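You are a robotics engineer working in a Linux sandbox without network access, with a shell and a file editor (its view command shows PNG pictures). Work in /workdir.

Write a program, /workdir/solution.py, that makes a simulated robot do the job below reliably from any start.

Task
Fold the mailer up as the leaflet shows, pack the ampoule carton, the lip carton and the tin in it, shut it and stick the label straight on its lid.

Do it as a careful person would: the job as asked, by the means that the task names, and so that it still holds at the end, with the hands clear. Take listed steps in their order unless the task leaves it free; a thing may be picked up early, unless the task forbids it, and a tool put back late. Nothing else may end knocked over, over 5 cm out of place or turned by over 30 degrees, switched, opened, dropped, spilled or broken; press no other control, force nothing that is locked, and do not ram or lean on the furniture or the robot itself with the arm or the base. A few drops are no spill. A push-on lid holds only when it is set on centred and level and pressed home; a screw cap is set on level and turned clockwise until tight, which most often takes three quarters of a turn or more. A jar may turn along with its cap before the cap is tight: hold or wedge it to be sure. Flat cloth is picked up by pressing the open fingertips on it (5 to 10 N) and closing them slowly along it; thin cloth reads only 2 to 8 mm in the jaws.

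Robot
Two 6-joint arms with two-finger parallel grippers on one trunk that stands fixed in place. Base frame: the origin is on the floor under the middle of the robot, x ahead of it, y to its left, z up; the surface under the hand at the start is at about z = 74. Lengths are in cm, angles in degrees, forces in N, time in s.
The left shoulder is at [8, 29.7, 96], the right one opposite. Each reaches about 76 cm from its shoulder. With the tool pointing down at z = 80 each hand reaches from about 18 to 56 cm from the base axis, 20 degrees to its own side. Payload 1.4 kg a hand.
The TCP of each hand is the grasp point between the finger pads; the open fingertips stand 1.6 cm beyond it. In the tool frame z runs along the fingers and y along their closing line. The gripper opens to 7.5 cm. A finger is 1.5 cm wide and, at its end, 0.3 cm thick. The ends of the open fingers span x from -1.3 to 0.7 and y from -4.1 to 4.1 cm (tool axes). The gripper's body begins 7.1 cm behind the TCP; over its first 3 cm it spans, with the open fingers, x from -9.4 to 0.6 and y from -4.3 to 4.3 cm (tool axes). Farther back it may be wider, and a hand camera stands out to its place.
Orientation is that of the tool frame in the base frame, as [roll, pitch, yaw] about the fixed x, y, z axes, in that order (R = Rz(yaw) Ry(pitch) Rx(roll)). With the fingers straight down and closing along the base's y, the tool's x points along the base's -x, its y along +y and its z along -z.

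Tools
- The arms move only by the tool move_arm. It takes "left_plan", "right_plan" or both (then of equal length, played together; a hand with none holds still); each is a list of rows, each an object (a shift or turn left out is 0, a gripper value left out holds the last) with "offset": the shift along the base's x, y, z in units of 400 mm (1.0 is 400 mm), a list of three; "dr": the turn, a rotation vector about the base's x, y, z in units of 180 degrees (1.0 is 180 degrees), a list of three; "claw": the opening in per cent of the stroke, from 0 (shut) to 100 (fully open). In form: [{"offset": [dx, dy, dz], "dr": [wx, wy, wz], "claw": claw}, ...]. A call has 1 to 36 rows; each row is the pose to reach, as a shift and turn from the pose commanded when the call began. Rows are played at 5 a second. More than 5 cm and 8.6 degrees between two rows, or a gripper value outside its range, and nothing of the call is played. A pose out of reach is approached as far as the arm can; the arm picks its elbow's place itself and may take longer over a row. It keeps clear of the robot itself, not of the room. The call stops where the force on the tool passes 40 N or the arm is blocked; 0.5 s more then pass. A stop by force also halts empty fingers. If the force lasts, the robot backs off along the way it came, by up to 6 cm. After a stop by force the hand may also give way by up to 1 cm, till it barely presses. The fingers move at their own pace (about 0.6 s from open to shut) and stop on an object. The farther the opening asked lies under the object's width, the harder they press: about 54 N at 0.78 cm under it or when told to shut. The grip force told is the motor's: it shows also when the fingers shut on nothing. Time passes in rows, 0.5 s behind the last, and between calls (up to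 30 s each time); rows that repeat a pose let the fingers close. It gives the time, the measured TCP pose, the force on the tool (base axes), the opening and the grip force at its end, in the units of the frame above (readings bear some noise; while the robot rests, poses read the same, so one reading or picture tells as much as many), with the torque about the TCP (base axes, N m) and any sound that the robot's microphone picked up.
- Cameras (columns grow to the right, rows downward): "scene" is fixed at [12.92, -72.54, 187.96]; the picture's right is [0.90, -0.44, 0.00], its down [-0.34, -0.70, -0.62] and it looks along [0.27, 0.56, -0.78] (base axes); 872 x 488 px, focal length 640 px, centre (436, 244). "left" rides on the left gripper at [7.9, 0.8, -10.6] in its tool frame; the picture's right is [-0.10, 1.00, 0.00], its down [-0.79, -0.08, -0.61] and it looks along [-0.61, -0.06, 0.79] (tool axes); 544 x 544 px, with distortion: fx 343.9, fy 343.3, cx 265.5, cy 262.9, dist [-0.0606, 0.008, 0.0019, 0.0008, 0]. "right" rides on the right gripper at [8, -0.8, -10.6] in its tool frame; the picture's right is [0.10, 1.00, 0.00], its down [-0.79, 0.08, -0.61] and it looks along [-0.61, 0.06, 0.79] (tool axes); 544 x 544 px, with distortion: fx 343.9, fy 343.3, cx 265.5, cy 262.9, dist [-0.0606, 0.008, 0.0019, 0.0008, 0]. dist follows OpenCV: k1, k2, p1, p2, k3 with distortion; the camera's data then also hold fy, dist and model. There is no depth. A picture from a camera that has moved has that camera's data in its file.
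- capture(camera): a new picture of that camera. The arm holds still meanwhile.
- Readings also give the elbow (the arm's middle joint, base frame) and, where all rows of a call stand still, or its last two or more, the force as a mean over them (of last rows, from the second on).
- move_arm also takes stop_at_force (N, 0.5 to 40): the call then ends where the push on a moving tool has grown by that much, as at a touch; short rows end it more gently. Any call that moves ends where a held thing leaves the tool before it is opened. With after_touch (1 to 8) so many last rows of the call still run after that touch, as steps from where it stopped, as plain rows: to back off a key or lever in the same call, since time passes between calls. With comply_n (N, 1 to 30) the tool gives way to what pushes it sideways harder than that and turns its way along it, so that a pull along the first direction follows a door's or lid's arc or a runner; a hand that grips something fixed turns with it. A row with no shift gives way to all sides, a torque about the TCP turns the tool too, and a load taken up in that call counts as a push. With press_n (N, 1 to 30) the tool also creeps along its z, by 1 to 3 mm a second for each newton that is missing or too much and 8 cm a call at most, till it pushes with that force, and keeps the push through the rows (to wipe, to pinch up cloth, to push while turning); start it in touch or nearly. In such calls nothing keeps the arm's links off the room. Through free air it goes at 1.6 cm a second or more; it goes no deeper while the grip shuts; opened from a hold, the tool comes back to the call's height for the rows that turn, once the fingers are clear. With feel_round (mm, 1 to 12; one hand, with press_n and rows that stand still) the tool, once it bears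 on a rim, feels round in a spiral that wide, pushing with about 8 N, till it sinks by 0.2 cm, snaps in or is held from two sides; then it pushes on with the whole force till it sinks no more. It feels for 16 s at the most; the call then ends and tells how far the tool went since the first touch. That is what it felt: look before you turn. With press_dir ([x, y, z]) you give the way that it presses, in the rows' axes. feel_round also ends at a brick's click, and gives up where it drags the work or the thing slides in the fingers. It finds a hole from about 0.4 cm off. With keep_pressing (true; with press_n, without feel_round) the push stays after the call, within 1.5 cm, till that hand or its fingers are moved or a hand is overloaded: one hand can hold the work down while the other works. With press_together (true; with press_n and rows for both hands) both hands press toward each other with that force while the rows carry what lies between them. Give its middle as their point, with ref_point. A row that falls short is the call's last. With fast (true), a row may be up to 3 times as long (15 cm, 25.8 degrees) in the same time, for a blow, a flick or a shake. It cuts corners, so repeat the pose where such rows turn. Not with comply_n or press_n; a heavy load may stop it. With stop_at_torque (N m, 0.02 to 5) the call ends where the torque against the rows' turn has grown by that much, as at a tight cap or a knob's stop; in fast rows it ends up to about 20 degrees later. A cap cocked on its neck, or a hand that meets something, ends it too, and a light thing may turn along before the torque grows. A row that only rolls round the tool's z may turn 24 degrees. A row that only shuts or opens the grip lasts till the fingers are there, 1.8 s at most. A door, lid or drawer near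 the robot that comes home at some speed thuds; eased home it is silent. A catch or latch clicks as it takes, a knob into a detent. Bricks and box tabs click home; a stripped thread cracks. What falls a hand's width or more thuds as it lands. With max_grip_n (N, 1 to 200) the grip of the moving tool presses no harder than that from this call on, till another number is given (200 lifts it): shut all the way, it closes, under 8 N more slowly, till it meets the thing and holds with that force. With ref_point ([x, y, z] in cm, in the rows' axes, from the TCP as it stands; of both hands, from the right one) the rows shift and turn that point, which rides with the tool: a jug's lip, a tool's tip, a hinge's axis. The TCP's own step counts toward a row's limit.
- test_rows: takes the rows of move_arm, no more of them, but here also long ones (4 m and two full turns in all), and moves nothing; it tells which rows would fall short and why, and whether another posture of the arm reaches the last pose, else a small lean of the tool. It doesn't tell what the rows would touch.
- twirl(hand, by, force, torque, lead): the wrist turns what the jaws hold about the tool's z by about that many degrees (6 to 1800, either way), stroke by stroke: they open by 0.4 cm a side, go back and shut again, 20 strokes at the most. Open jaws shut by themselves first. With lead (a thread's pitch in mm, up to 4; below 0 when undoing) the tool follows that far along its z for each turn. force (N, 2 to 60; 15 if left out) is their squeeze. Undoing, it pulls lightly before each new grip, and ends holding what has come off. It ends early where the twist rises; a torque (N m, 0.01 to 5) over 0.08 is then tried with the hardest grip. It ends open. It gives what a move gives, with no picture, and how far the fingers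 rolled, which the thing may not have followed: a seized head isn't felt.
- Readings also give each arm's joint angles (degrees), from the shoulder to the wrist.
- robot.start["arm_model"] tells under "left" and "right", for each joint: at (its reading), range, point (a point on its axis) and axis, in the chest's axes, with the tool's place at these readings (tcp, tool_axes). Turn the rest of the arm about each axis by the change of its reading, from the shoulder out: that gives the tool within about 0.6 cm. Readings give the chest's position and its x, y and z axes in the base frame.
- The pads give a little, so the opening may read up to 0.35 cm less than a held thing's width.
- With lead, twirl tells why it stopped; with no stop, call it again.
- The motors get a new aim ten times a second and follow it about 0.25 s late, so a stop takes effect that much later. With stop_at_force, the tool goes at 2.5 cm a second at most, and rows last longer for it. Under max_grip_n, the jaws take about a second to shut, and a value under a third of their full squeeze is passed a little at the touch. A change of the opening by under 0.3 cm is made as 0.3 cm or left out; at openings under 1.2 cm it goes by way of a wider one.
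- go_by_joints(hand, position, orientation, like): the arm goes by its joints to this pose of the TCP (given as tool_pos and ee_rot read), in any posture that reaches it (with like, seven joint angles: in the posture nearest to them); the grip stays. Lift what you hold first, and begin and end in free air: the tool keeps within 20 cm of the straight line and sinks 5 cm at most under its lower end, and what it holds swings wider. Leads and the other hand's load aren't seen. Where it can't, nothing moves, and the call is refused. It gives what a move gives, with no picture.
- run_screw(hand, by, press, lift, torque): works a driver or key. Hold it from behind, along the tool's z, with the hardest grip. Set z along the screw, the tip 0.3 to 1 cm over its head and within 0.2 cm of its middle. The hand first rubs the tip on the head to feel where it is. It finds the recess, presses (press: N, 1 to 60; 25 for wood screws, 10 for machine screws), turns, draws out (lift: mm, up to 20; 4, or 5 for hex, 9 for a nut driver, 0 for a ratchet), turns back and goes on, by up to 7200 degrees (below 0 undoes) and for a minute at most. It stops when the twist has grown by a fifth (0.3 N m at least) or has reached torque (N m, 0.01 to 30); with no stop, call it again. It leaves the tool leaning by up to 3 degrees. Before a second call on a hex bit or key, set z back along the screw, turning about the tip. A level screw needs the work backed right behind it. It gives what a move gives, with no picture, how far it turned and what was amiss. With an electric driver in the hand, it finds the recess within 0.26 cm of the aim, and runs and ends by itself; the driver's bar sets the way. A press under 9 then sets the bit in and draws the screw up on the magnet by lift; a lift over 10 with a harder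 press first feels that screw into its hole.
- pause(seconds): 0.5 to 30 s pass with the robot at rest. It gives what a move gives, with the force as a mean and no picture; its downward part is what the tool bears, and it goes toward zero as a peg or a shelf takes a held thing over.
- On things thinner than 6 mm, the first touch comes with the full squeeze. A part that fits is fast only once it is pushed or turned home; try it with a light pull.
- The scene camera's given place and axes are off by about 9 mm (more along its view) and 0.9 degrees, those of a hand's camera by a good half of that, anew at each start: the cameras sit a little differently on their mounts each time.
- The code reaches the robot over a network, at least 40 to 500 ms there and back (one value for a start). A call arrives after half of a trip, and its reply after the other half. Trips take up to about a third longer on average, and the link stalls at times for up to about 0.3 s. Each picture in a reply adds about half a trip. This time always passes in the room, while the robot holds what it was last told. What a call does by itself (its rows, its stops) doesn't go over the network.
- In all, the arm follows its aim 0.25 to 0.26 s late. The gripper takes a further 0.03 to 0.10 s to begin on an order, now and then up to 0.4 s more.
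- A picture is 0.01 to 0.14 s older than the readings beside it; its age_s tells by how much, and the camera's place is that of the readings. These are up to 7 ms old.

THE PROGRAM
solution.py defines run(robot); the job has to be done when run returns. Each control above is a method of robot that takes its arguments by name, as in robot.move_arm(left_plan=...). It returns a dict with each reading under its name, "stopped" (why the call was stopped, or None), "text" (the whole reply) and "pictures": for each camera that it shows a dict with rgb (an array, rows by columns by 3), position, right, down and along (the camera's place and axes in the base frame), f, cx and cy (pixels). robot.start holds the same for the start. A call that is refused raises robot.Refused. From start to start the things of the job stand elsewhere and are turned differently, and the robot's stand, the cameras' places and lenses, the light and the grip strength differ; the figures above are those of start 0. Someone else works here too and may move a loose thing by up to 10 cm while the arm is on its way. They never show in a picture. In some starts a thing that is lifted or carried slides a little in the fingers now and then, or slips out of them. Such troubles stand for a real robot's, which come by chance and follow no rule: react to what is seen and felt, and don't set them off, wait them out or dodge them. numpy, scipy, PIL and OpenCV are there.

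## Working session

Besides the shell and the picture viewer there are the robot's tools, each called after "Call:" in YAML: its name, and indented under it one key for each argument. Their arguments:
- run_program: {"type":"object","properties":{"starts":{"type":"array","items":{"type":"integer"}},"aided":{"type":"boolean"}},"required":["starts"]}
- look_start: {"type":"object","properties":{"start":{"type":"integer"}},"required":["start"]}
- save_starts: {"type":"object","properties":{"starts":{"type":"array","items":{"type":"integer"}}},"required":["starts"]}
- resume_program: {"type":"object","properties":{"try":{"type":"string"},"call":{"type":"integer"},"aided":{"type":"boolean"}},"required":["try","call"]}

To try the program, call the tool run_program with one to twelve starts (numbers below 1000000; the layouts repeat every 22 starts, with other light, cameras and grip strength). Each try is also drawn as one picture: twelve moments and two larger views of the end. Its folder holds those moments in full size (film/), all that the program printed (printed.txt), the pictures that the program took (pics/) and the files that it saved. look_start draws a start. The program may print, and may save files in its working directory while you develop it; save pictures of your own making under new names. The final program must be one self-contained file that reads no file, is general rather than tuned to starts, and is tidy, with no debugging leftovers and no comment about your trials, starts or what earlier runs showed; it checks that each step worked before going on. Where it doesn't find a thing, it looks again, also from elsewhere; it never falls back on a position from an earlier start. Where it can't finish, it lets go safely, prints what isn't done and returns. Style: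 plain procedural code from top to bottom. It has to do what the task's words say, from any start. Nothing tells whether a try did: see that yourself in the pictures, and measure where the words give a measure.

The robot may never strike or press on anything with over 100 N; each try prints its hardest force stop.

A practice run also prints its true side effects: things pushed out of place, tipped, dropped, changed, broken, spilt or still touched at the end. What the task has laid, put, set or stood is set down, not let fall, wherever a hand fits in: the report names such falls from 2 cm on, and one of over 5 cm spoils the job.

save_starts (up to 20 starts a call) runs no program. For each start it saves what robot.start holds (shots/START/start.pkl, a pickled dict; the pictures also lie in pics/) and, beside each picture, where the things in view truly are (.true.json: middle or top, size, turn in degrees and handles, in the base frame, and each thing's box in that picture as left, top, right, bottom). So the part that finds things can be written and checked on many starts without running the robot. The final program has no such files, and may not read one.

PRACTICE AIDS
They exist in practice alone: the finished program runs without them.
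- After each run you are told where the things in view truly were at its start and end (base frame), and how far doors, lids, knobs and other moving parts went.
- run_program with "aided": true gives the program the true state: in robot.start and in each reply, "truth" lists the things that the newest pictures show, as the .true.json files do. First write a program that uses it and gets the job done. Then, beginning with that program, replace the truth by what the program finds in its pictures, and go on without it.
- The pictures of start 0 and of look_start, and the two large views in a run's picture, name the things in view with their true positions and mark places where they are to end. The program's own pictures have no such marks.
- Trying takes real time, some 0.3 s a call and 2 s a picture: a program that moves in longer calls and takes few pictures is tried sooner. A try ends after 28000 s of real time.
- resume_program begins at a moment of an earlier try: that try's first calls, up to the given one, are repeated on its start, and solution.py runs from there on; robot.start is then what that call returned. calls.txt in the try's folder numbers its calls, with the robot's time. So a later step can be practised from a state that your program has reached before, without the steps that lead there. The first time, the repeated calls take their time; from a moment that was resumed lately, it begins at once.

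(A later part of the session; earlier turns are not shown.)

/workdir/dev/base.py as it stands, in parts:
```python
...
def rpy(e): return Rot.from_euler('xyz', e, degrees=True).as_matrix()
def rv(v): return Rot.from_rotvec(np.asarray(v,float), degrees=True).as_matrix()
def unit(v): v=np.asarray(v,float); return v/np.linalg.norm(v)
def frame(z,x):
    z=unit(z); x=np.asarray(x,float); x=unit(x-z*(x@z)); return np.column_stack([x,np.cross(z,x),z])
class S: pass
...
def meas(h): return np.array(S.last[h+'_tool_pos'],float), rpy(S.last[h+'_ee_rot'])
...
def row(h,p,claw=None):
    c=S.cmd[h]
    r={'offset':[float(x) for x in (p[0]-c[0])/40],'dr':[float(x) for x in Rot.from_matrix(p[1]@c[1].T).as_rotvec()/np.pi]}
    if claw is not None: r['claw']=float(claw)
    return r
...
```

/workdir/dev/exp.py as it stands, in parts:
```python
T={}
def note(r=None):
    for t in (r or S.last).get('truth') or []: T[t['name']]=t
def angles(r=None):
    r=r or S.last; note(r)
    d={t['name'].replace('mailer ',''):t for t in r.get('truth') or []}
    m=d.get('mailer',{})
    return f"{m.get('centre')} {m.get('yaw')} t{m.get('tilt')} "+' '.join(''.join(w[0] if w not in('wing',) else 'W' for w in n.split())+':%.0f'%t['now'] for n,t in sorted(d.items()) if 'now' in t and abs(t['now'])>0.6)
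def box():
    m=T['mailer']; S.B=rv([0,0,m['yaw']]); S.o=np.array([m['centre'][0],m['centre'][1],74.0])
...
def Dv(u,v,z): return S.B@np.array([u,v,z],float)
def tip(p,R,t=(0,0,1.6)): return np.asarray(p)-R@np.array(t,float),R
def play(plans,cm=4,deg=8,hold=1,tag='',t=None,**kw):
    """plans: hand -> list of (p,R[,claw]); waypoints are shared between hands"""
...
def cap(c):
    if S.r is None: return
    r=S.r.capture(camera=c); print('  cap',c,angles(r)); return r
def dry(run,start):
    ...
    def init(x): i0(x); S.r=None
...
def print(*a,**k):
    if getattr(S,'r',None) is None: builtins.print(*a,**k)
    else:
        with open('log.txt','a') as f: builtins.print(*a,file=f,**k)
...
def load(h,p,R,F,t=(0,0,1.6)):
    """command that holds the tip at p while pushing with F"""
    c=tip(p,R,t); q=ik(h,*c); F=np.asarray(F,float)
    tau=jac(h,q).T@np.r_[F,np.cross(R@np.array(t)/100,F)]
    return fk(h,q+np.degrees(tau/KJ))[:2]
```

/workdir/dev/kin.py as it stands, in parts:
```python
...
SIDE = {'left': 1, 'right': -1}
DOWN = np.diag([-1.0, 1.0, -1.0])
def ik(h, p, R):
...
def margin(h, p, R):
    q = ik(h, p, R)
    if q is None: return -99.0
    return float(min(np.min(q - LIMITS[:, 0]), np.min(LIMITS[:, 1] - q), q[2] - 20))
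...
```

```bash
cd /workdir
cat > dev/coll0.py <<'E'
def frames(h,q):
    s=SIDE[h]
    R=rv([0,0,-s*q[0]]); p=np.array([6,30*s,96.0])+R@[2,0,0]
    R=R@rv([0,q[1],0]); F=[(p,R)]; p=p+R@[0,0,26.4]
    R=R@rv([0,q[2]-90,0]); F.append((p,R)); p=p+R@[24.5,0,6]
    R=R@rv([0,q[3]-90,0]); p=p+R@[0,0,-7.4]; F.append((p,R))
    R=R@rv([s*(q[4]-90),0,0])@rv([0,0,s*q[5]])@DOWN; F.append((p+R@[4.4,0,16.63],R))
    return F
CAPS0=[(0,[0,0,0],[0,0,26.4],4),(1,[0,0,0],[4,0,6],4.5),(1,[4,0,6],[24.5,0,6],3.2),(2,[0,0,7.4],[5,0,5],3.5),(2,[5,0,0],[7.5,0,0],3.3),
 (3,[-4.4,0,-17],[-4.4,0,-11],3.3),(3,[-8,-3,-8.6],[-8,3,-8.6],1.8),(3,[-1,-3,-8.6],[-1,3,-8.6],1.8),(3,[0,0,-10.6],[8,0,-10.6],1.6),(3,[0,0,1],[-0.5,0,-7],1),(3,[0,0,1],[-6,0,-7],1)]
def pts0(h,q):
    F=frames(h,q); P=[];Rr=[]
    for k,a,b,r in CAPS0:
        for t in np.linspace(0,1,5): P.append(F[k][0]+F[k][1]@(np.array(a)*(1-t)+np.array(b)*t)); Rr.append(r)
    return np.array(P),np.array(Rr)
def gap0(ql,qr):
    a,ra=pts0('left',ql); b,rb=pts0('right',qr)
    D=np.linalg.norm(a[:,None]-b[None],axis=2)-ra[:,None]-rb[None]; i,j=np.unravel_index(D.argmin(),D.shape)
    return D[i,j],unit(b[j]-a[i])
E
cat dev/base.py dev/kin.py dev/exp.py dev/coll0.py > /tmp/gen.py; cat >> /tmp/gen.py <<'E'
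rng=np.random.default_rng(1)
def rand(h):
    s=SIDE[h]
    while True:
        p=np.array([rng.uniform(22,55),s*rng.uniform(-10,25),rng.uniform(76,92)])
        az=np.degrees(np.arctan2(p[1]-30*s,p[0]-6))
        tl=rng.uniform(0,55); d=np.radians(rng.uniform(0,360))
        R=rv([tl*np.cos(d),tl*np.sin(d),0])@rv([0,0,az+rng.uniform(-110,110)])@DOWN
        if margin(h,p,R)>8:
            P,r=pts0(h,ik(h,p,R))
            if (P[10:,0]-r[10:]).min()>17 or (P[10:,2]-r[10:])[P[10:,0]-r[10:]<17].min()>95: return p,R
C=[]
while len(C)<900:
    a,b=rand('left'),rand('right'); g,d=gap0(ik('left',*a),ik('right',*b))
    if 4<g<9:
        h='left' if rng.random()<0.5 else 'right'; d=d*(1 if h=='left' else -1)*(g+3); m=a if h=='left' else b
        if margin(h,m[0]+d,m[1])>3: C.append(('arm',h,a,b,d))
n=0
while n<300:
    h='left' if rng.random()<0.5 else 'right'; m=rand(h); P,r=pts0(h,ik(h,*m))
    if m[0][0]<33:
        d=np.array([-14,0,0.]) if rng.random()<0.7 else np.array([-10,0,-6.])
        if margin(h,m[0]+d,m[1])>3 and margin(h,m[0]+d/2,m[1])>3: C.append(('body',h,m,None,d)); n+=1
C=[C[i] for i in rng.permutation(len(C))]
pickle.dump(C,open('/tmp/probes.pkl','wb'))
def enc(m): return None if m is None else [round(float(x),2) for x in list(m[0])+list(Rot.from_matrix(m[1]).as_euler('xyz',degrees=True))]
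open('dev/probes.py','w').write('PROBES='+repr([(k,h,enc(a),enc(b),[round(float(x),2) for x in d]) for k,h,a,b,d in C])+'\n')
E
time python3 /tmp/gen.py; cat dev/base.py dev/kin.py dev/exp.py dev/probes.py > solution.py; cat >> solution.py <<'E'
def run(robot):
    init(robot); note(); box()
    play({'left':[([28,38,95],DOWN,0)],'right':[([28,-38,95],DOWN,100)]},hold=4)
    out=[]; t0=time.time()
    for i,(k,h,a,b,d) in enumerate(PROBES):
        dec=lambda m:(np.array(m[:3]),rpy(m[3:]))
        st={'left':dec(a),'right':dec(b)} if k=='arm' else {h:dec(a)}
        N=24
        plans={g+'_plan':[row(g,(m[0]+(np.array(d)*j/N if g==h else 0),m[1])) for j in range(N+1)] for g,m in st.items()}
        try: txt=robot.test_rows(**plans)['text']
        except robot.Refused as e: txt='REF '+str(e)
        out.append((k,h,a,b,d,txt))
        if i%20==0: pickle.dump(out,open('probe.pkl','wb'))
        if time.time()-t0>900: break
    pickle.dump(out,open('probe.pkl','wb'))
E
```

```text
real	0m14.076s
user	0m14.107s
sys	0m0.056s
```

Call:
run_program:
  starts: [1]
  aided: true

```text
start 1: the program ran to its end; ended at 164 s after 1201 calls; force stops 0; side effects: none; picture: runs/011_start1/film.png
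truly, at the start (base frame, cm): mailer middle [40.7, -3.7, 74.1], turned -99.0 degrees; ampoule carton middle [54.5, 28.5, 75.2], turned -88.0 degrees; mailer inside top [41.1, -3.8, 74.3], turned -99.0 degrees; lip carton middle [36.5, 28.5, 75.2], turned -88.0 degrees; tin middle [43.8, 28.5, 75.2], turned -90.0 degrees; label middle [47.0, -42.6, 81.5], turned -90.0 degrees; label feeder middle [51.3, -42.6, 77.7], turned -90.0 degrees; mailer right inner wall middle [37.5, -24.7, 74.1], turned to 0.0 degrees (shut 90.0, open 0.0); mailer right wall top middle [38.1, -21.0, 74.1], turned to 0.0 degrees (shut 90.0, open 0.0); goods tray middle [47.0, 28.5, 74.6], turned -90.0 degrees; mailer right outer wall middle [38.7, -17.3, 74.1], turned to -0.0 degrees (shut 90.0, open 0.0); mailer right front ear middle [30.0, -14.8, 74.1], turned to -0.0 degrees (shut 90.0, open 0.0); mailer right back ear middle [47.6, -17.4, 74.1], turned to 0.0 degrees (shut 90.0, open 0.0); mailer left inner wall middle [43.9, 17.2, 74.1], turned to 0.0 degrees (shut 90.0, open 0.0); mailer left front ear middle [33.8, 10.0, 74.1], turned to -0.0 degrees (shut 90.0, open 0.0); mailer left wall top middle [43.4, 13.6, 74.1], turned to 0.0 degrees (shut 90.0, open 0.0)
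truly, at the end (base frame, cm): mailer middle [40.7, -3.7, 74.1], turned -99.0 degrees; ampoule carton middle [54.5, 28.5, 75.2], turned -88.0 degrees; mailer inside top [41.1, -3.8, 74.3], turned -99.0 degrees; lip carton middle [36.5, 28.5, 75.2], turned -88.0 degrees; tin middle [43.8, 28.5, 75.2], turned -90.0 degrees; label middle [47.0, -42.6, 81.5], turned -90.0 degrees; mailer right inner wall middle [37.5, -24.7, 74.1], turned to 0.0 degrees (shut 90.0, open 0.0); mailer right wall top middle [38.1, -21.0, 74.1], turned to 0.0 degrees (shut 90.0, open 0.0); label feeder middle [51.3, -42.6, 77.7], turned -90.0 degrees; goods tray middle [47.0, 28.5, 74.6], turned -90.0 degrees; mailer right outer wall middle [38.7, -17.3, 74.1], turned to -0.0 degrees (shut 90.0, open 0.0); mailer right front ear middle [30.0, -14.8, 74.1], turned to -0.0 degrees (shut 90.0, open 0.0); mailer left inner wall middle [43.9, 17.2, 74.1], turned to 0.0 degrees (shut 90.0, open 0.0); mailer right back ear middle [47.6, -17.4, 74.1], turned to 0.0 degrees (shut 90.0, open 0.0); mailer left front ear middle [33.8, 10.0, 74.1], turned to -0.0 degrees (shut 90.0, open 0.0); mailer left wall top middle [43.4, 13.6, 74.1], turned to 0.0 degrees (shut 90.0, open 0.0)
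truly, parts that move: mailer right inner wall turns from 90 (shut) to 0 (open) degrees: 0 at the start, 0 to 0 on the way, 0 at the end; mailer right wall top turns from 90 (shut) to 0 (open) degrees: 0 at the start, 0 to 0 on the way, 0 at the end; mailer right outer wall turns from 90 (shut) to 0 (open) degrees: -0 at the start, -0 to -0 on the way, -0 at the end; mailer right front ear turns from 90 (shut) to 0 (open) degrees: -0 at the start, -0 to -0 on the way, -0 at the end; mailer right back ear turns from 90 (shut) to 0 (open) degrees: 0 at the start, 0 to 0 on the way, 0 at the end; mailer left inner wall turns from 90 (shut) to 0 (open) degrees: 0 at the start, 0 to 0 on the way, 0 at the end; mailer left front ear turns from 90 (shut) to 0 (open) degrees: -0 at the start, -0 to -0 on the way, -0 at the end; mailer left wall top turns from 90 (shut) to 0 (open) degrees: 0 at the start, 0 to 0 on the way, 0 at the end
```

```bash
cd /workdir; python3 - <<'E'
import pickle,re,collections
L=pickle.load(open('runs/011_start1/probe.pkl','rb'))
c=collections.Counter()
for k,h,a,b,d,t in L:
    m=re.findall(r'(left|right) hand would fall short: row (\d+).*?\(row \d+: ([^;]*);',t)
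    c[k,tuple((x[0]==h,min(int(x[1]),2),x[2]) for x in m)]+=1
for k,v in c.most_common(20): print(v,k)
for l in L[:3]: print(l[1],l[-1][:600])
E
```

```text
628 ('arm', ((True, 2, 'the arm would meet the other arm'),))
257 ('arm', ())
224 ('body', ((True, 2, "the arm would meet the robot's body"),))
75 ('body', ())
5 ('arm', ((False, 1, 'the arm would meet the other arm'), (True, 1, 'the arm would meet the other arm')))
4 ('arm', ((True, 1, 'the arm would meet the other arm'), (False, 1, 'the arm would meet the other arm')))
4 ('arm', ((True, 1, "the arm would meet the robot's body"),))
1 ('body', ((True, 1, "the arm would meet the robot's body"),))
1 ('arm', ((False, 1, "the arm would meet the robot's body"),))
1 ('arm', ((True, 2, 'the arm would meet the other arm'), (False, 1, 'the arm would meet the other arm')))
left left hand would fall short: row 18, 19, 20, 21, 22, 23, 24, 25 (row 18: the arm would meet the robot's body; short by 0.3 cm and 0.0 degrees; no clear posture reaches the last pose from here)
right right hand would fall short: row 18, 19, 20, 21, 22, 23, 24, 25 (row 18: the arm would meet the other arm; short by 0.5 cm and 0.0 degrees; another posture of the arm reaches the last pose)
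right right hand would fall short: row 12, 13, 14, 15, 16, 17, 18, 19, 20, 21, 22, 23, 24, 25 (row 12: the arm would meet the other arm; short by 0.4 cm and 0.0 degrees; another posture of the arm reaches the last pose)
```

```bash
cd /workdir; cat dev/base.py dev/kin.py dev/coll0.py > /tmp/fit.py; cat >> /tmp/fit.py <<'E'
import re
from scipy.optimize import least_squares
L=pickle.load(open('runs/011_start1/probe.pkl','rb'))
dec=lambda m:(np.array(m[:3]),rpy(m[3:]))
A=[];B=[]
for k,h,a,b,d,t in L:
    m=re.findall(r'(left|right) hand would fall short: row (\d+).*?\(row \d+: ([^;]*); short by ([\d.]+)',t)
    d=np.array(d)
    if m and (len(m)>1 or int(m[0][1])<2): continue
    f=(int(m[0][1])-1)/24-min(float(m[0][3])/np.linalg.norm(d),1/24)*0.75 if m else 1
    st={'left':dec(a),'right':dec(b)} if k=='arm' else {h:dec(a)}
    st[h]=(st[h][0]+d*f,st[h][1])
    F={g:frames(g,ik(g,*s)) for g,s in st.items()}
    pk=lambda F:(np.array([f[0] for f in F]),np.array([f[1] for f in F]))
    if k=='arm': A.append((pk(F['left']),pk(F['right']),bool(m)))
    else: B.append((pk(F[h]),h,bool(m)))
# capsules: link, a, b, r, finger sign
C=[(1,[0,0,0],[4,0,6],4.5,0),(1,[4,0,6],[21,0,6],3.2,0),(1,[24.5,-1.5,6],[24.5,1.5,6],3.4,0),(2,[1,0,7.4],[4.5,0,3],3.3,0),(2,[5,0,0],[7.5,0,0],3.3,0),(2,[6,-1,1.5],[6,1,1.5],3.0,0),
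 (3,[-4.4,0,-17],[-4.4,0,-11],3.3,0),(3,[-8,-3,-8.6],[-8,3,-8.6],1.8,0),(3,[-1,-3,-8.6],[-1,3,-8.6],1.8,0),(3,[0,0,-11],[8.5,0,-11],1.4,0),(3,[8.7,0,-11.5],[8.7,0,-11.],2.2,0),
 (3,[0,0.3,1],[-0.5,1,-7],1,1),(3,[0,0.3,1],[-0.5,1,-7],1,-1),(3,[-1,0.3,0],[-7,1,-7],1,1),(3,[-1,0.3,0],[-7,1,-7],1,-1)]
x0=np.concatenate([c[1]+c[2]+[c[3]] for c in C]).astype(float)
link=np.array([c[0] for c in C]); sg=np.array([c[4] for c in C])
def world(F,x,h,gap):
    X=x.reshape(-1,7).copy()
    X[12]=X[11]; X[14]=X[13]
    a=X[:,:3].copy(); b=X[:,3:6].copy()
    for e in (a,b):
        e[:,1]=np.where(sg!=0,sg*(e[:,1]+gap/2),e[:,1])
    a[10,1]+=0.8*SIDE[h]; b[10,1]+=0.8*SIDE[h]
    p=F[0][:,link]; R=F[1][:,link]
    return p+np.einsum('ncij,cj->nci',R,a), p+np.einsum('ncij,cj->nci',R,b), X[:,6]
def segd(a,b,c,d):
    u=b-a; v=d-c; w=a-c
    A_=(u*u).sum(-1); B_=(u*v).sum(-1); C_=(v*v).sum(-1); D_=(u*w).sum(-1); E_=(v*w).sum(-1)
    s=np.clip((B_*E_-C_*D_)/np.maximum(A_*C_-B_*B_,1e-9),0,1)
    t=np.clip((B_*s+E_)/np.maximum(C_,1e-9),0,1); s=np.clip((B_*t-D_)/np.maximum(A_,1e-9),0,1)
    return np.linalg.norm(w+s[...,None]*u-t[...,None]*v,axis=-1)
st=lambda L_:(np.array([l[0] for l in L_]),np.array([l[1] for l in L_]))
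FL=st([a[0] for a in A]); FR=st([a[1] for a in A]); hit=np.array([a[2] for a in A])
Bs={h:(st([b[0] for b in B if b[1]==h]),np.array([b[2] for b in B if b[1]==h])) for h in SIDE}
def parts(y):
    x=y[:-2]
    a,b,r=world(FL,x,'left',0); c,d,_=world(FR,x,'right',7.5)
    D=segd(a[:,:,None],b[:,:,None],c[:,None],d[:,None])-r[:,None]-r[None]
    g=D.min((1,2)); out=[np.where(hit,g,np.minimum(g,0))]
    for h in SIDE:
        a,b,r=world(Bs[h][0],x,h,0 if h=='left' else 7.5)
        P=a[:,:,None]+(b-a)[:,:,None]*np.linspace(0,1,6)[:,None]
        g=(np.hypot(np.maximum(P[...,0]-y[-2],0),np.maximum(P[...,2]-y[-1],0))-r[:,None])[:,2:].min((1,2))
        out.append(np.where(Bs[h][1],g,np.minimum(g,0)))
    return out,D
y0=np.r_[x0,15,89]
def res(y): return np.r_[np.concatenate(parts(y)[0]),0.25*(y-y0)[:-2]]
print([ (o.mean(),o.std()) for o in parts(y0)[0]])
y=least_squares(res,y0,loss='soft_l1',f_scale=0.5,max_nfev=15).x
o,D=parts(y); print([(e.mean(),e.std(),np.percentile(e,[1,5,95,99])) for e in o])
n=np.bincount(np.concatenate(np.unravel_index(D[hit].reshape(hit.sum(),-1).argmin(1),D.shape[1:])),minlength=len(C))
for c,X,k in zip(C,y[:-2].reshape(-1,7),n): print(c[0],X.round(1),k)
print(y[-2:])
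E
time python3 /tmp/fit.py
```

```text
[(np.float64(-1.1037906195570086), np.float64(1.4460057867958336)), (np.float64(-0.24925509487238798), np.float64(0.9307222042204508)), (np.float64(0.1504178947440408), np.float64(1.2107687817470865))]
[(np.float64(0.029251061311051797), np.float64(0.3887461723227936), array([-0.85, -0.52,  0.72,  1.25])), (np.float64(-0.07374914621038262), np.float64(0.17168145061363518), array([-0.61, -0.17,  0.  ,  0.34])), (np.float64(-0.042166148125224644), np.float64(0.30273072675637275), array([-0.88, -0.17,  0.  ,  0.4 ]))]
1 [-4.6  0.   0.1  2.3  0.4  6.2  7.9] 23
1 [ 4.3  0.4  8.2 21.  -0.1  4.9  3.2] 34
1 [24.7 -0.3  5.8 24.6  0.3  6.2  4.6] 142
2 [ 0.4 -1.3  6.   4.5  0.4  2.6  2.9] 27
2 [ 5.1 -0.2  0.2  7.2  0.3 -1.2  2.8] 332
2 [ 7.5 -1.   1.2  7.4  0.6  2.4  2.4] 290
3 [ -4.9   0.2 -18.   -3.6   0.2 -13.9   2.7] 32
3 [ -8.4  -4.3  -7.7 -10.2   0.9  -6.4   0.1] 73
3 [-0.8 -3.9 -7.6 -1.5  4.6 -9.4  0.1] 17
3 [  0.1   1.1 -10.7  10.3  -0.1 -12.2   0.2] 106
3 [ 13.    1.2 -15.6  13.9   0.2 -10.7  -2.3] 11
3 [ 1.5  1.1  2.1  0.1  3.5 -5.7  0. ] 38
3 [-0.   0.3  1.  -0.5  1.  -7.   1. ] 24
3 [-0.5 -1.5  1.5 -9.8  2.7 -6.3  0.1] 67
3 [-1.   0.3  0.  -7.   1.  -7.   1. ] 40
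[16.32 88.66]
real	0m27.463s
user	0m23.719s
sys	0m4.987s
```

```bash
cd /workdir
cat dev/base.py dev/kin.py dev/exp.py > solution.py; cat >> solution.py <<'E'
def run(robot):
    init(robot); note(); box()
    Rh=rv([0,0,-50])@DOWN
    play({'left':[tip(P(-8,0,14),Rh)+(0,),tip(P(-6,0,2.5),Rh)]},tag='over')
    play({'left':[tip(P(-6,0,0.7),Rh),load('left',P(-6,0,0.7),Rh,[0,0,-16])]},tag='hold',cm=0.6)
    first=True; h='right'
    for th,F in ((10,5),(20,5),(30,5),(45,6)):
        box(); print('--- tilt',th,F)
        th=np.radians(th)
        Rl=frame(Dv(-np.sin(th),0,-np.cos(th)),Dv(0,-1,0))
        s=np.sign(Rl[:,1]@Dv(1,0,0)); g=100; t=(0,s*3.75*g/100,1.6); v=0
        play({h:([tip(P(26,0,14),Rl,t)+(g,)] if first else [])+[tip(P(25.2,v,3),Rl,t)+(g,)]},tag='over',t=t)
        if first: cap(h)
        first=False
        play({h:[load(h,P(25.2,v,0.3),Rl,[0,0,-1.5],t)]},tag='down',hold=2,t=t,cm=0.6)
        play({h:[load(h,P(24,v,0.3),Rl,Dv(-F,0,-0.5),t)]},tag='push',hold=2,t=t,cm=0.4)
        for z in (0.8,1.2,1.6,2.3):
            play({h:[load(h,P(24,v,z),Rl,Dv(-F,0,0),t)]},tag='lift',hold=1,t=t,cm=0.3)
        play({h:[tip(P(27,v,3),Rl,t)]},tag='out',hold=2,t=t)
if __name__=='__main__': dry(run,1)
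E
python3 solution.py
```

```text
--- tilt 10 5
--- tilt 20 5
--- tilt 30 5
--- tilt 45 6
dry ok
```

Call:
run_program:
  starts: [1]
  aided: true

```text
start 1: the program ran to its end; ended at 61 s after 35 calls; force stops 0; side effects: gift is still touched; picture: runs/012_start1/film.png
truly, at the start (base frame, cm): mailer middle [40.7, -3.7, 74.1], turned -99.0 degrees; ampoule carton middle [54.5, 28.5, 75.2], turned -88.0 degrees; mailer inside top [41.1, -3.8, 74.3], turned -99.0 degrees; lip carton middle [36.5, 28.5, 75.2], turned -88.0 degrees; tin middle [43.8, 28.5, 75.2], turned -90.0 degrees; label middle [47.0, -42.6, 81.5], turned -90.0 degrees; label feeder middle [51.3, -42.6, 77.7], turned -90.0 degrees; mailer right inner wall middle [37.5, -24.7, 74.1], turned to 0.0 degrees (shut 90.0, open 0.0); mailer right wall top middle [38.1, -21.0, 74.1], turned to 0.0 degrees (shut 90.0, open 0.0); goods tray middle [47.0, 28.5, 74.6], turned -90.0 degrees; mailer right outer wall middle [38.7, -17.3, 74.1], turned to -0.0 degrees (shut 90.0, open 0.0); mailer right front ear middle [30.0, -14.8, 74.1], turned to -0.0 degrees (shut 90.0, open 0.0); mailer right back ear middle [47.6, -17.4, 74.1], turned to 0.0 degrees (shut 90.0, open 0.0); mailer left inner wall middle [43.9, 17.2, 74.1], turned to 0.0 degrees (shut 90.0, open 0.0); mailer left front ear middle [33.8, 10.0, 74.1], turned to -0.0 degrees (shut 90.0, open 0.0); mailer left wall top middle [43.4, 13.6, 74.1], turned to 0.0 degrees (shut 90.0, open 0.0)
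truly, at the end (base frame, cm): mailer middle [40.7, -3.7, 74.1], turned -99.0 degrees; ampoule carton middle [54.5, 28.5, 75.2], turned -88.0 degrees; mailer inside top [41.1, -3.8, 74.3], turned -99.0 degrees; lip carton middle [36.5, 28.5, 75.2], turned -88.0 degrees; tin middle [43.8, 28.5, 75.2], turned -90.0 degrees; label middle [47.0, -42.6, 81.5], turned -90.0 degrees; mailer left outer wall middle [42.8, 9.9, 74.1], turned to 0.0 degrees (shut 90.0, open 0.0); mailer right inner wall middle [37.5, -24.7, 74.2], turned to -0.0 degrees (shut 90.0, open 0.0); mailer right wall top middle [38.1, -21.0, 74.2], turned to -0.0 degrees (shut 90.0, open 0.0); mailer left front ear middle [33.8, 10.0, 74.2], turned to 0.0 degrees (shut 90.0, open 0.0); mailer front wall middle [31.8, -2.4, 74.1], turned to 0.0 degrees (shut 90.0, open 0.0); mailer left back ear middle [51.4, 7.3, 74.1], turned to 0.0 degrees (shut 90.0, open 0.0); mailer back wall middle [49.7, -5.1, 74.1], turned to 0.0 degrees (shut 90.0, open 0.0); mailer left wall top middle [43.4, 13.6, 74.2], turned to -0.0 degrees (shut 90.0, open 0.0); mailer right outer wall middle [38.7, -17.3, 74.1], turned to -0.0 degrees (shut 90.0, open 0.0); mailer left inner wall middle [43.9, 17.2, 74.2], turned to -0.0 degrees (shut 90.0, open 0.0)
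truly, parts that move: mailer right inner wall turns from 90 (shut) to 0 (open) degrees: 0 at the start, 0 to 0 on the way, -0 at the end; mailer right wall top turns from 90 (shut) to 0 (open) degrees: 0 at the start, 0 to 0 on the way, -0 at the end; mailer right outer wall turns from 90 (shut) to 0 (open) degrees: -0 at the start, -0 to -0 on the way, -0 at the end; mailer right front ear turns from 90 (shut) to 0 (open) degrees: -0 at the start, -0 to -0 on the way, 0 at the end; mailer right back ear turns from 90 (shut) to 0 (open) degrees: 0 at the start, 0 to 0 on the way, -0 at the end; mailer left inner wall turns from 90 (shut) to 0 (open) degrees: 0 at the start, 0 to 0 on the way, -0 at the end; mailer left front ear turns from 90 (shut) to 0 (open) degrees: -0 at the start, -0 to -0 on the way, 0 at the end; mailer left wall top turns from 90 (shut) to 0 (open) degrees: 0 at the start, 0 to 0 on the way, -0 at the end
```

```bash
cd /workdir; R=$(ls -d runs/* | tail -1); cat $R/log.txt | cut -c1-300
```

```text
over l tip [-5.67  0.17  3.23] err [0.33 0.17 0.73] F [2.67 4.88 1.4 ] gap 0.0 | [40.7, -3.7, 74.1] -99.0 t0 
hold l tip [-5.94 -0.14  0.25] err [0.67 1.41 4.29] F [-3.14 -5.76 13.9 ] gap 0.0 | [40.7, -3.7, 74.1] -99.0 t0 
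--- tilt 10 5
over r tip [25.57  0.44  3.76] err [0.37 0.44 0.76] F [0.04 1.02 1.7 ] gap 7.5 | [40.7, -3.7, 74.1] -99.0 t0 
  cap right [40.7, -3.7, 74.1] -99.0 t0 
down r tip [25.49  0.32  0.38] err [0.26 0.38 0.29] F [-0.39  0.55  1.7 ] gap 7.5 | [40.7, -3.7, 74.1] -99.0 t0 
push r tip [21.77  0.33  0.49] err [ 0.27 -0.07  0.05] F [ 1.87 -4.77  2.6 ] gap 7.5 | [40.7, -3.7, 74.1] -99.0 t0 
lift r tip [21.78  0.33  0.65] err [ 0.3  -0.08 -0.36] F [ 0.61 -1.32 -0.5 ] gap 7.5 | [40.7, -3.7, 74.1] -99.0 t0 
lift r tip [21.83  0.11  0.77] err [ 0.35 -0.3  -0.65] F [ 0.06  1.53 -3.1 ] gap 7.5 | [40.7, -3.7, 74.1] -99.0 t0 
lift r tip [21.84  0.02  1.16] err [ 0.35 -0.38 -0.65] F [ 0.74 -0.19 -2.  ] gap 7.5 | [40.7, -3.7, 74.1] -99.0 t0 
lift r tip [21.82  0.07  1.9 ] err [ 0.33 -0.32 -0.61] F [ 0.47 -0.43 -2.3 ] gap 7.5 | [40.7, -3.7, 74.1] -99.0 t0 
out r tip [26.63 -0.02  2.59] err [-0.37 -0.02 -0.41] F [-2.24  3.29 -1.3 ] gap 7.5 | [40.7, -3.7, 74.1] -99.0 t0 
--- tilt 20 5
over r tip [25.24 -0.17  2.8 ] err [ 0.04 -0.17 -0.2 ] F [-0.89  3.71 -0.4 ] gap 7.5 | [40.7, -3.7, 74.1] -99.0 t0 
down r tip [25.2   0.22  0.46] err [-0.1   0.28  0.39] F [-0.31  0.66  1.8 ] gap 7.5 | [40.7, -3.7, 74.1] -99.0 t0 
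push r tip [22.03  0.13  0.77] err [0.34 0.01 0.1 ] F [ 0.8  -0.58  0.7 ] gap 7.5 | [40.7, -3.7, 74.1] -99.0 t0 
lift r tip [21.98 -0.06  0.84] err [ 0.33 -0.2  -0.42] F [ 0.67 -0.4  -0.9 ] gap 7.5 | [40.7, -3.7, 74.1] -99.0 t0 
lift r tip [21.97 -0.15  1.06] err [ 0.31 -0.29 -0.59] F [ 0.38  0.16 -2.6 ] gap 7.5 | [40.7, -3.7, 74.1] -99.0 t0 
lift r tip [21.91 -0.11  1.44] err [ 0.26 -0.24 -0.61] F [ 0.52  1.2  -2.6 ] gap 7.5 | [40.7, -3.7, 74.1] -99.0 t0 
lift r tip [22.   -0.25  2.09] err [ 0.35 -0.38 -0.66] F [ 0.23 -0.17 -3.2 ] gap 7.5 | [40.7, -3.7, 74.1] -99.0 t0 
out r tip [26.86 -0.53  2.47] err [-0.14 -0.53 -0.53] F [-0.44  0.23 -3.  ] gap 7.5 | [40.7, -3.7, 74.1] -99.0 t0 
--- tilt 30 5
over r tip [25.37 -0.15  3.14] err [ 0.17 -0.15  0.14] F [-1.49 -1.45  0.4 ] gap 7.5 | [40.7, -3.7, 74.1] -99.0 t0 
down r tip [25.37  0.28  0.46] err [-0.    0.33  0.43] F [-0.82  0.07  1.7 ] gap 7.5 | [40.7, -3.7, 74.1] -99.0 t0 
push r tip [22.24 -0.07  0.91] err [0.34 0.08 0.05] F [ 1.64 -2.68  0.8 ] gap 7.5 | [40.7, -3.7, 74.1] -99.0 t0 
lift r tip [22.14 -0.42  1.02] err [ 0.3  -0.29 -0.43] F [ 0.9  -0.57 -1.8 ] gap 7.5 | [40.7, -3.7, 74.1] -99.0 t0 
lift r tip [22.17 -0.51  1.21] err [ 0.32 -0.38 -0.64] F [ 0.24 -0.27 -1.5 ] gap 7.5 | [40.7, -3.7, 74.1] -99.0 t0 
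lift r tip [22.15 -0.47  1.66] err [ 0.31 -0.34 -0.59] F [ 0.64  0.41 -2.7 ] gap 7.5 | [40.7, -3.7, 74.1] -99.0 t0 
lift r tip [22.16 -0.46  2.4 ] err [ 0.31 -0.32 -0.55] F [ 1.35  0.42 -2.7 ] gap 7.5 | [40.7, -3.7, 74.1] -99.0 t0 
out r tip [26.86 -0.06  2.78] err [-0.14 -0.06 -0.22] F [-0.07 -0.82 -1.3 ] gap 7.5 | [40.7, -3.7, 74.1] -99.0 t0 
--- tilt 45 6
over r tip [25.23 -0.02  3.14] err [ 0.03 -0.02  0.14] F [-1.83 -2.52  1.  ] gap 7.5 | [40.7, -3.7, 74.1] -99.0 t0 
down r tip [25.26  0.26  0.4 ] err [-0.18  0.26  0.47] F [-0.7  -1.33  2.6 ] gap 7.5 | [40.7, -3.7, 74.1] -99.0 t0 
push r tip [22.29 -0.16  1.27] err [0.42 0.3  0.03] F [0.81 0.03 0.2 ] gap 7.5 | [40.7, -3.7, 74.1] -99.0 t0 
lift r tip [22.17 -0.38  1.32] err [ 0.38  0.07 -0.55] F [ 1.99  1.53 -2.  ] gap 7.5 | [40.7, -3.7, 74.1] -99.0 t0 
lift r tip [22.15 -0.36  1.69] err [ 0.35  0.09 -0.58] F [ 1.58  2.78 -2.4 ] gap 7.5 | [40.7, -3.7, 74.1] -99.0 t0 
lift r tip [22.12 -0.47  2.15] err [ 0.33 -0.03 -0.52] F [ 1.46  2.26 -2.5 ] gap 7.5 | [40.7, -3.7, 74.1] -99.0 t0 
lift r tip [22.03 -0.59  2.84] err [ 0.23 -0.15 -0.53] F [ 0.58  2.12 -2.4 ] gap 7.5 | [40.7, -3.7, 74.1] -99.0 t0 
out r tip [26.77 -0.2   3.07] err [-0.23 -0.2   0.07] F [-0.91 -1.26 -0.3 ] gap 7.5 | [40.7, -3.7, 74.1] -99.0 t0 
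```

```bash
cd /workdir; cat dev/base.py dev/kin.py dev/exp.py > solution.py; cat >> solution.py <<'E'
def where(h,t):
    if S.r is None: return np.array([25.3,0,0.2])
    m=meas(h); return S.B.T@(m[0]+m[1]@np.array(t)-S.o)
def run(robot):
    init(robot); note(); box()
    Rh=rv([0,0,-50])@DOWN
    play({'left':[tip(P(-8,0,14),Rh)+(0,),tip(P(-6,0,2.5),Rh)]},tag='over')
    play({'left':[tip(P(-6,0,0.7),Rh),load('left',P(-6,0,0.7),Rh,[0,0,-16])]},tag='hold',cm=0.6)
    first=True; h='right'
    for th,F in ((0,5),(12,5),(25,5)):
        box(); print('--- tilt',th,F)
        th=np.radians(th)
        Rl=frame(Dv(-np.sin(th),0,-np.cos(th)),Dv(0,-1,0))
        s=np.sign(Rl[:,1]@Dv(1,0,0)); g=100 if th>0 else 0; t=(0,s*3.75*g/100 if g else -s*0.3,1.6); v=0
        play({h:([tip(P(26,0,14),Rl,t)+(g,)] if first else [])+[tip(P(25.2,v,3),Rl,t)+(g,)]},tag='over',t=t)
        if first: cap(h)
        first=False
        play({h:[tip(P(25.2,v,0.3),Rl,t),load(h,P(25.2,v,0.0),Rl,[0,0,-6],t)]},tag='touch',hold=2,t=t,cm=0.6)
        z0=where(h,t)[2]
        play({h:[load(h,P(25.2,v,z0),Rl,[0,0,-2.5],t)]},tag='ease',hold=2,t=t,cm=0.6)
        play({h:[load(h,P(24.4,v,z0),Rl,Dv(-3,0,-2.5),t)]},tag='push',hold=2,t=t,cm=0.4)
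        play({h:[load(h,P(24.4,v,z0),Rl,Dv(-7,0,-2.5),t)]},tag='push',hold=2,t=t,cm=0.4)
        cap(h)
        for z in (0.0,0.5,1.0,1.5,2.2):
            play({h:[load(h,P(24.4,v,z0+z),Rl,Dv(-7,0,0),t)]},tag='lift',hold=1,t=t,cm=0.3)
        play({h:[tip(P(27,v,3),Rl,t)]},tag='out',hold=2,t=t)
if __name__=='__main__': dry(run,1)
E
python3 solution.py
```

```text
--- tilt 0 5
--- tilt 12 5
--- tilt 25 5
dry ok
```

Call:
run_program:
  starts: [1]
  aided: true

```text
start 1: the program ran to its end; ended at 61 s after 39 calls; force stops 0; side effects: gift is still touched; picture: runs/013_start1/film.png
truly, at the start (base frame, cm): mailer middle [40.7, -3.7, 74.1], turned -99.0 degrees; ampoule carton middle [54.5, 28.5, 75.2], turned -88.0 degrees; mailer inside top [41.1, -3.8, 74.3], turned -99.0 degrees; lip carton middle [36.5, 28.5, 75.2], turned -88.0 degrees; tin middle [43.8, 28.5, 75.2], turned -90.0 degrees; label middle [47.0, -42.6, 81.5], turned -90.0 degrees; label feeder middle [51.3, -42.6, 77.7], turned -90.0 degrees; mailer right inner wall middle [37.5, -24.7, 74.1], turned to 0.0 degrees (shut 90.0, open 0.0); mailer right wall top middle [38.1, -21.0, 74.1], turned to 0.0 degrees (shut 90.0, open 0.0); goods tray middle [47.0, 28.5, 74.6], turned -90.0 degrees; mailer right outer wall middle [38.7, -17.3, 74.1], turned to -0.0 degrees (shut 90.0, open 0.0); mailer right front ear middle [30.0, -14.8, 74.1], turned to -0.0 degrees (shut 90.0, open 0.0); mailer right back ear middle [47.6, -17.4, 74.1], turned to 0.0 degrees (shut 90.0, open 0.0); mailer left inner wall middle [43.9, 17.2, 74.1], turned to 0.0 degrees (shut 90.0, open 0.0); mailer left front ear middle [33.8, 10.0, 74.1], turned to -0.0 degrees (shut 90.0,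 open 0.0); mailer left wall top middle [43.4, 13.6, 74.1], turned to 0.0 degrees (shut 90.0, open 0.0)
truly, at the end (base frame, cm): mailer middle [40.7, -3.7, 74.1], turned -99.0 degrees; ampoule carton middle [54.5, 28.5, 75.2], turned -88.0 degrees; mailer inside top [41.1, -3.7, 74.3], turned -99.0 degrees; lip carton middle [36.5, 28.5, 75.2], turned -88.0 degrees; tin middle [43.8, 28.5, 75.2], turned -90.0 degrees; label middle [47.0, -42.6, 81.5], turned -90.0 degrees; mailer right inner wall middle [37.5, -24.6, 74.2], turned to 0.7 degrees (shut 90.0, open 0.0); mailer left outer wall middle [42.8, 9.9, 74.1], turned to 0.0 degrees (shut 90.0, open 0.0); mailer right wall top middle [38.1, -21.0, 74.2], turned to 0.6 degrees (shut 90.0, open 0.0); mailer left front ear middle [33.8, 10.0, 74.2], turned to 0.0 degrees (shut 90.0, open 0.0); mailer front wall middle [31.8, -2.3, 74.1], turned to 0.0 degrees (shut 90.0, open 0.0); mailer left back ear middle [51.4, 7.3, 74.1], turned to 0.0 degrees (shut 90.0, open 0.0); mailer back wall middle [49.7, -5.0, 74.1], turned to 0.0 degrees (shut 90.0, open 0.0); mailer left wall top middle [43.4, 13.6, 74.2], turned to -0.0 degrees (shut 90.0, open 0.0); mailer right outer wall middle [38.6, -17.3, 74.1], turned to -0.0 degrees (shut 90.0, open 0.0); mailer left inner wall middle [43.9, 17.2, 74.2], turned to -0.0 degrees (shut 90.0, open 0.0)
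truly, parts that move: mailer right inner wall turns from 90 (shut) to 0 (open) degrees: 0 at the start, 0 to 3.6 on the way, 0.7 at the end; mailer right wall top turns from 90 (shut) to 0 (open) degrees: 0 at the start, 0 to 3.8 on the way, 0.6 at the end; mailer right outer wall turns from 90 (shut) to 0 (open) degrees: -0 at the start, -0 to 3.4 on the way, -0 at the end; mailer right front ear turns from 90 (shut) to 0 (open) degrees: -0 at the start, -0 to -0 on the way, 0 at the end; mailer right back ear turns from 90 (shut) to 0 (open) degrees: 0 at the start, 0 to 0 on the way, -0 at the end; mailer left inner wall turns from 90 (shut) to 0 (open) degrees: 0 at the start, 0 to 0 on the way, -0 at the end; mailer left front ear turns from 90 (shut) to 0 (open) degrees: -0 at the start, -0 to -0 on the way, 0 at the end; mailer left wall top turns from 90 (shut) to 0 (open) degrees: 0 at the start, 0 to 0 on the way, -0 at the end
```

```bash
cd /workdir; R=$(ls -d runs/* | tail -1); cat $R/log.txt | cut -c1-300
```

```text
over l tip [-5.66  0.12  3.24] err [0.34 0.12 0.74] F [-0.02  0.1   1.7 ] gap 0.0 | [40.7, -3.7, 74.1] -99.0 t0 
hold l tip [-5.91 -0.14  0.25] err [0.7  1.41 4.29] F [-1.05 -2.29 14.2 ] gap 0.0 | [40.7, -3.7, 74.1] -99.0 t0 
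--- tilt 0 5
over r tip [25.59  0.32  3.59] err [0.39 0.32 0.59] F [0.25 0.95 2.6 ] gap 0.0 | [40.7, -3.7, 74.1] -99.0 t0 
  cap right [40.7, -3.7, 74.1] -99.0 t0 
touch r tip [25.47  0.27 -0.17] err [0.11 0.51 0.7 ] F [-0.66  0.3   5.  ] gap 0.0 | [40.7, -3.7, 74.1] -99.0 t0 
ease r tip [25.41  0.2  -0.13] err [0.15 0.3  0.4 ] F [ 1.47 -2.91  3.7 ] gap 0.0 | [40.7, -3.7, 74.1] -99.0 t0 
push r tip [24.13  0.13 -0.1 ] err [ 1.12 -0.03  0.32] F [ 4.08 -3.4   2.8 ] gap 0.0 | [40.7, -3.7, 74.1] -99.0 t0 
push r tip [24.03  0.14 -0.08] err [ 2.97 -0.32  0.08] F [ 7.03 -3.44  3.4 ] gap 0.0 | [40.7, -3.7, 74.1] -99.0 t0 
  cap right [40.7, -3.7, 74.1] -99.0 t0 
lift r tip [24.    0.15 -0.03] err [ 3.02 -0.41 -0.25] F [ 7.91 -3.3   1.7 ] gap 0.0 | [40.7, -3.7, 74.1] -99.0 t0 
lift r tip [23.97  0.15  0.07] err [ 2.99 -0.4  -0.65] F [ 6.81 -1.45 -1.1 ] gap 0.0 | [40.7, -3.7, 74.1] -99.0 t0 
lift r tip [23.95  0.13  0.27] err [ 2.97 -0.41 -0.95] F [ 7.26  0.85 -2.4 ] gap 0.0 | [40.7, -3.7, 74.1] -99.0 t0 riw:1 rwt:1
lift r tip [23.93  0.16  0.86] err [ 2.94 -0.37 -0.86] F [ 5.74  0.2  -2.5 ] gap 0.0 | [40.7, -3.7, 74.1] -99.0 t0 riw:2 row:1 rwt:3
lift r tip [23.86  0.13  1.42] err [ 2.87 -0.39 -0.99] F [ 5.98  1.25 -2.1 ] gap 0.0 | [40.7, -3.7, 74.1] -99.0 t0 riw:4 row:2 rwt:4
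out r tip [26.66 -0.01  2.56] err [-0.34 -0.01 -0.44] F [-1.14  1.44 -1.6 ] gap 0.0 | [40.7, -3.7, 74.1] -99.0 t0 riw:1
--- tilt 12 5
over r tip [25.49 -0.41  2.51] err [ 0.29 -0.41 -0.49] F [ 0.31  1.26 -1.9 ] gap 7.48 | [40.7, -3.7, 74.1] -99.0 t0 riw:1
touch r tip [25.4   0.27 -0.09] err [0.02 0.53 0.77] F [-0.06  2.32  4.  ] gap 7.48 | [40.7, -3.7, 74.1] -99.0 t0 riw:1
ease r tip [25.37  0.26 -0.07] err [0.1  0.37 0.39] F [ 0.89 -1.17  2.7 ] gap 7.48 | [40.7, -3.7, 74.1] -99.0 t0 riw:1
push r tip [24.13  0.11 -0.06] err [1.13 0.   0.27] F [ 3.3 -1.   1.2] gap 7.5 | [40.7, -3.7, 74.1] -99.0 t0 riw:1
push r tip [23.98  0.14 -0.03] err [ 2.97 -0.21  0.02] F [5.06 1.31 1.9 ] gap 7.5 | [40.7, -3.7, 74.1] -99.0 t0 
  cap right [40.7, -3.7, 74.1] -99.0 t0 
lift r tip [23.98  0.14 -0.01] err [ 3.04 -0.32 -0.33] F [ 6.18 -0.03 -0.3 ] gap 7.5 | [40.7, -3.7, 74.1] -99.0 t0 
lift r tip [23.98  0.13  0.02] err [ 3.04 -0.32 -0.8 ] F [ 5.8 -0.8 -1.8] gap 7.5 | [40.7, -3.7, 74.1] -99.0 t0 
lift r tip [23.98  0.14  0.34] err [ 3.04 -0.31 -0.98] F [ 5.36  0.65 -3.  ] gap 7.5 | [40.7, -3.7, 74.1] -99.0 t0 row:1
lift r tip [23.94  0.14  0.79] err [ 3.   -0.29 -1.03] F [ 6.26  0.08 -2.  ] gap 7.5 | [40.7, -3.7, 74.1] -99.0 t0 riw:1 row:2 rwt:1
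lift r tip [23.87  0.14  1.56] err [ 2.93 -0.29 -0.96] F [ 4.88 -0.14 -1.4 ] gap 7.5 | [40.7, -3.7, 74.1] -99.0 t0 riw:3 row:3 rwt:4
out r tip [26.89 -0.06  2.69] err [-0.11 -0.06 -0.31] F [-0.04  0.9   0.4 ] gap 7.48 | [40.7, -3.7, 74.1] -99.0 t0 riw:1 rwt:1
--- tilt 25 5
over r tip [25.21  0.07  2.92] err [ 0.01  0.07 -0.08] F [-0.75  4.74 -1.3 ] gap 7.48 | [40.7, -3.7, 74.1] -99.0 t0 riw:1 rwt:1
touch r tip [25.34  0.37 -0.05] err [-0.42  0.62  0.92] F [-0.48 -2.1   5.1 ] gap 7.46 | [40.7, -3.7, 74.1] -99.0 t0 riw:1 rwt:1
ease r tip [25.29  0.38 -0.01] err [-0.14  0.47  0.45] F [-0.97  1.67  2.3 ] gap 7.48 | [40.7, -3.7, 74.1] -99.0 t0 riw:1 rwt:1
push r tip [24.21  0.13  0.03] err [0.93 0.24 0.19] F [ 3.65 -1.95  2.4 ] gap 7.5 | [40.7, -3.7, 74.1] -99.0 t0 
push r tip [24.11  0.15  0.04] err [ 2.62  0.3  -0.28] F [ 5.48 -1.97  2.6 ] gap 7.5 | [40.7, -3.7, 74.1] -99.0 t0 
  cap right [40.7, -3.7, 74.1] -99.0 t0 
lift r tip [24.08  0.15  0.07] err [ 2.82  0.21 -0.7 ] F [6.85 0.88 0.7 ] gap 7.5 | [40.7, -3.7, 74.1] -99.0 t0 
lift r tip [24.09  0.12  0.11] err [ 2.82  0.18 -1.16] F [ 6.44  1.53 -1.7 ] gap 7.5 | [40.7, -3.7, 74.1] -99.0 t0 
lift r tip [24.07  0.13  0.5 ] err [ 2.8   0.19 -1.27] F [ 6.18  1.28 -1.5 ] gap 7.5 | [40.7, -3.7, 74.1] -99.0 t0 row:2
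lift r tip [24.02  0.1   1.  ] err [ 2.76  0.17 -1.27] F [ 5.88 -0.69 -3.2 ] gap 7.5 | [40.7, -3.7, 74.1] -99.0 t0 riw:2 row:2 rwt:2
lift r tip [23.96  0.09  1.7 ] err [ 2.69  0.16 -1.26] F [ 5.23  0.22 -1.8 ] gap 7.5 | [40.7, -3.7, 74.1] -99.0 t0 riw:4 row:3 rwt:4
out r tip [26.9  -0.6   2.59] err [-0.1  -0.6  -0.41] F [-0.27 -0.24 -2.3 ] gap 7.48 | [40.7, -3.7, 74.1] -99.0 t0 riw:1
```

```bash
cd /workdir
cat >> dev/exp.py <<'E'
def where(h,t=(0,0,1.6)):
    if S.r is None: return np.array([25.3,0,0.2])
    m=meas(h); return S.B.T@(m[0]+m[1]@np.array(t)-S.o)
E
cat dev/base.py dev/kin.py dev/exp.py > solution.py; cat >> solution.py <<'E'
def run(robot):
    init(robot); note(); box()
    Rh=rv([0,0,-50])@DOWN; h='right'
    def Rt(th): return frame(Dv(-np.sin(np.radians(th)),0,-np.cos(np.radians(th))),Dv(0,-1,0))
    def lift(ue,v,hinge,tilt):
        Rl=Rt(tilt); s=np.sign(Rl[:,1]@Dv(1,0,0)); t=(0,-s*0.3,1.6); L=ue-hinge
        play({h:[tip(P(ue+2,v,14),Rl,t)+(0,),tip(P(ue+0.8,v,3),Rl,t)]},tag='over',t=t)
        cap(h)
        play({h:[tip(P(ue+0.8,v,0.3),Rl,t),load(h,P(ue+0.8,v,0.0),Rl,[0,0,-6],t)]},tag='touch',hold=2,t=t,cm=0.6)
        z0=where(h,t)[2]
        play({h:[load(h,P(ue+0.8,v,z0),Rl,[0,0,-2.5],t),load(h,P(ue,v,z0),Rl,Dv(-3,0,-2.5),t),load(h,P(ue,v,z0),Rl,Dv(-7,0,-2.5),t)]},tag='push',hold=2,t=t,cm=0.4)
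        e=where(h,t)[0]
        W=[]
        for a,F in ((0,7),(10,6),(20,4),(30,2.5),(40,1.5)):
            c,sn=np.cos(np.radians(a)),np.sin(np.radians(a))
            play({h:[load(h,P(e-L+L*c,v,z0+L*sn+0.7*(a>0)),Rl,Dv(-F*c,0,-F*sn),t)]},tag='lift%d'%a,hold=1,t=t,cm=0.4)
        return t
    play({'left':[tip(P(-8,-8.5,14),Rh)+(0,),tip(P(-6,-8.5,2.5),Rh)]},tag='over')
    play({'left':[tip(P(-6,-8.5,0.7),Rh),load('left',P(-6,-8.5,0.7),Rh,[0,0,-16])]},tag='hold',cm=0.6)
    t=lift(15,-8.5,10,10)
    play({h:[tip(P(17,-8.5,4),Rt(10),t)]},tag='release',t=t,cm=1)
    play({h:[tip(P(17,-8.5,1),Rt(10),t)]},tag='release',t=t,cm=1)
    for u,z in ((12,2),(10,3),(8,3),(6.5,2)):
        play({h:[tip(P(u,-8.5,z),Rt(20),t)]},tag='fold',t=t,cm=1,hold=2)
        play({h:[tip(P(15,-8.5,2),Rt(20),t)]},tag='release',t=t,cm=1.5,hold=2)
    if S.r: S.last=robot.pause(seconds=20); print('later',angles())
    cap(h)
    play({'left':[tip(P(-6,-8.5,3),Rh),tip(P(-6,0,3),Rh)]},tag='over',cm=1)
    play({'left':[tip(P(-6,0,0.7),Rh),load('left',P(-6,0,0.7),Rh,[0,0,-16])]},tag='hold',cm=0.6)
    t=lift(24.4,0,10.4,10)
    cap(h); cap('left')
    play({h:[tip(P(26,0,10),Rt(10),t)]},tag='release',t=t,cm=1)
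    cap(h)
if __name__=='__main__': dry(run,1)
E
python3 solution.py
```

```text
dry ok
```

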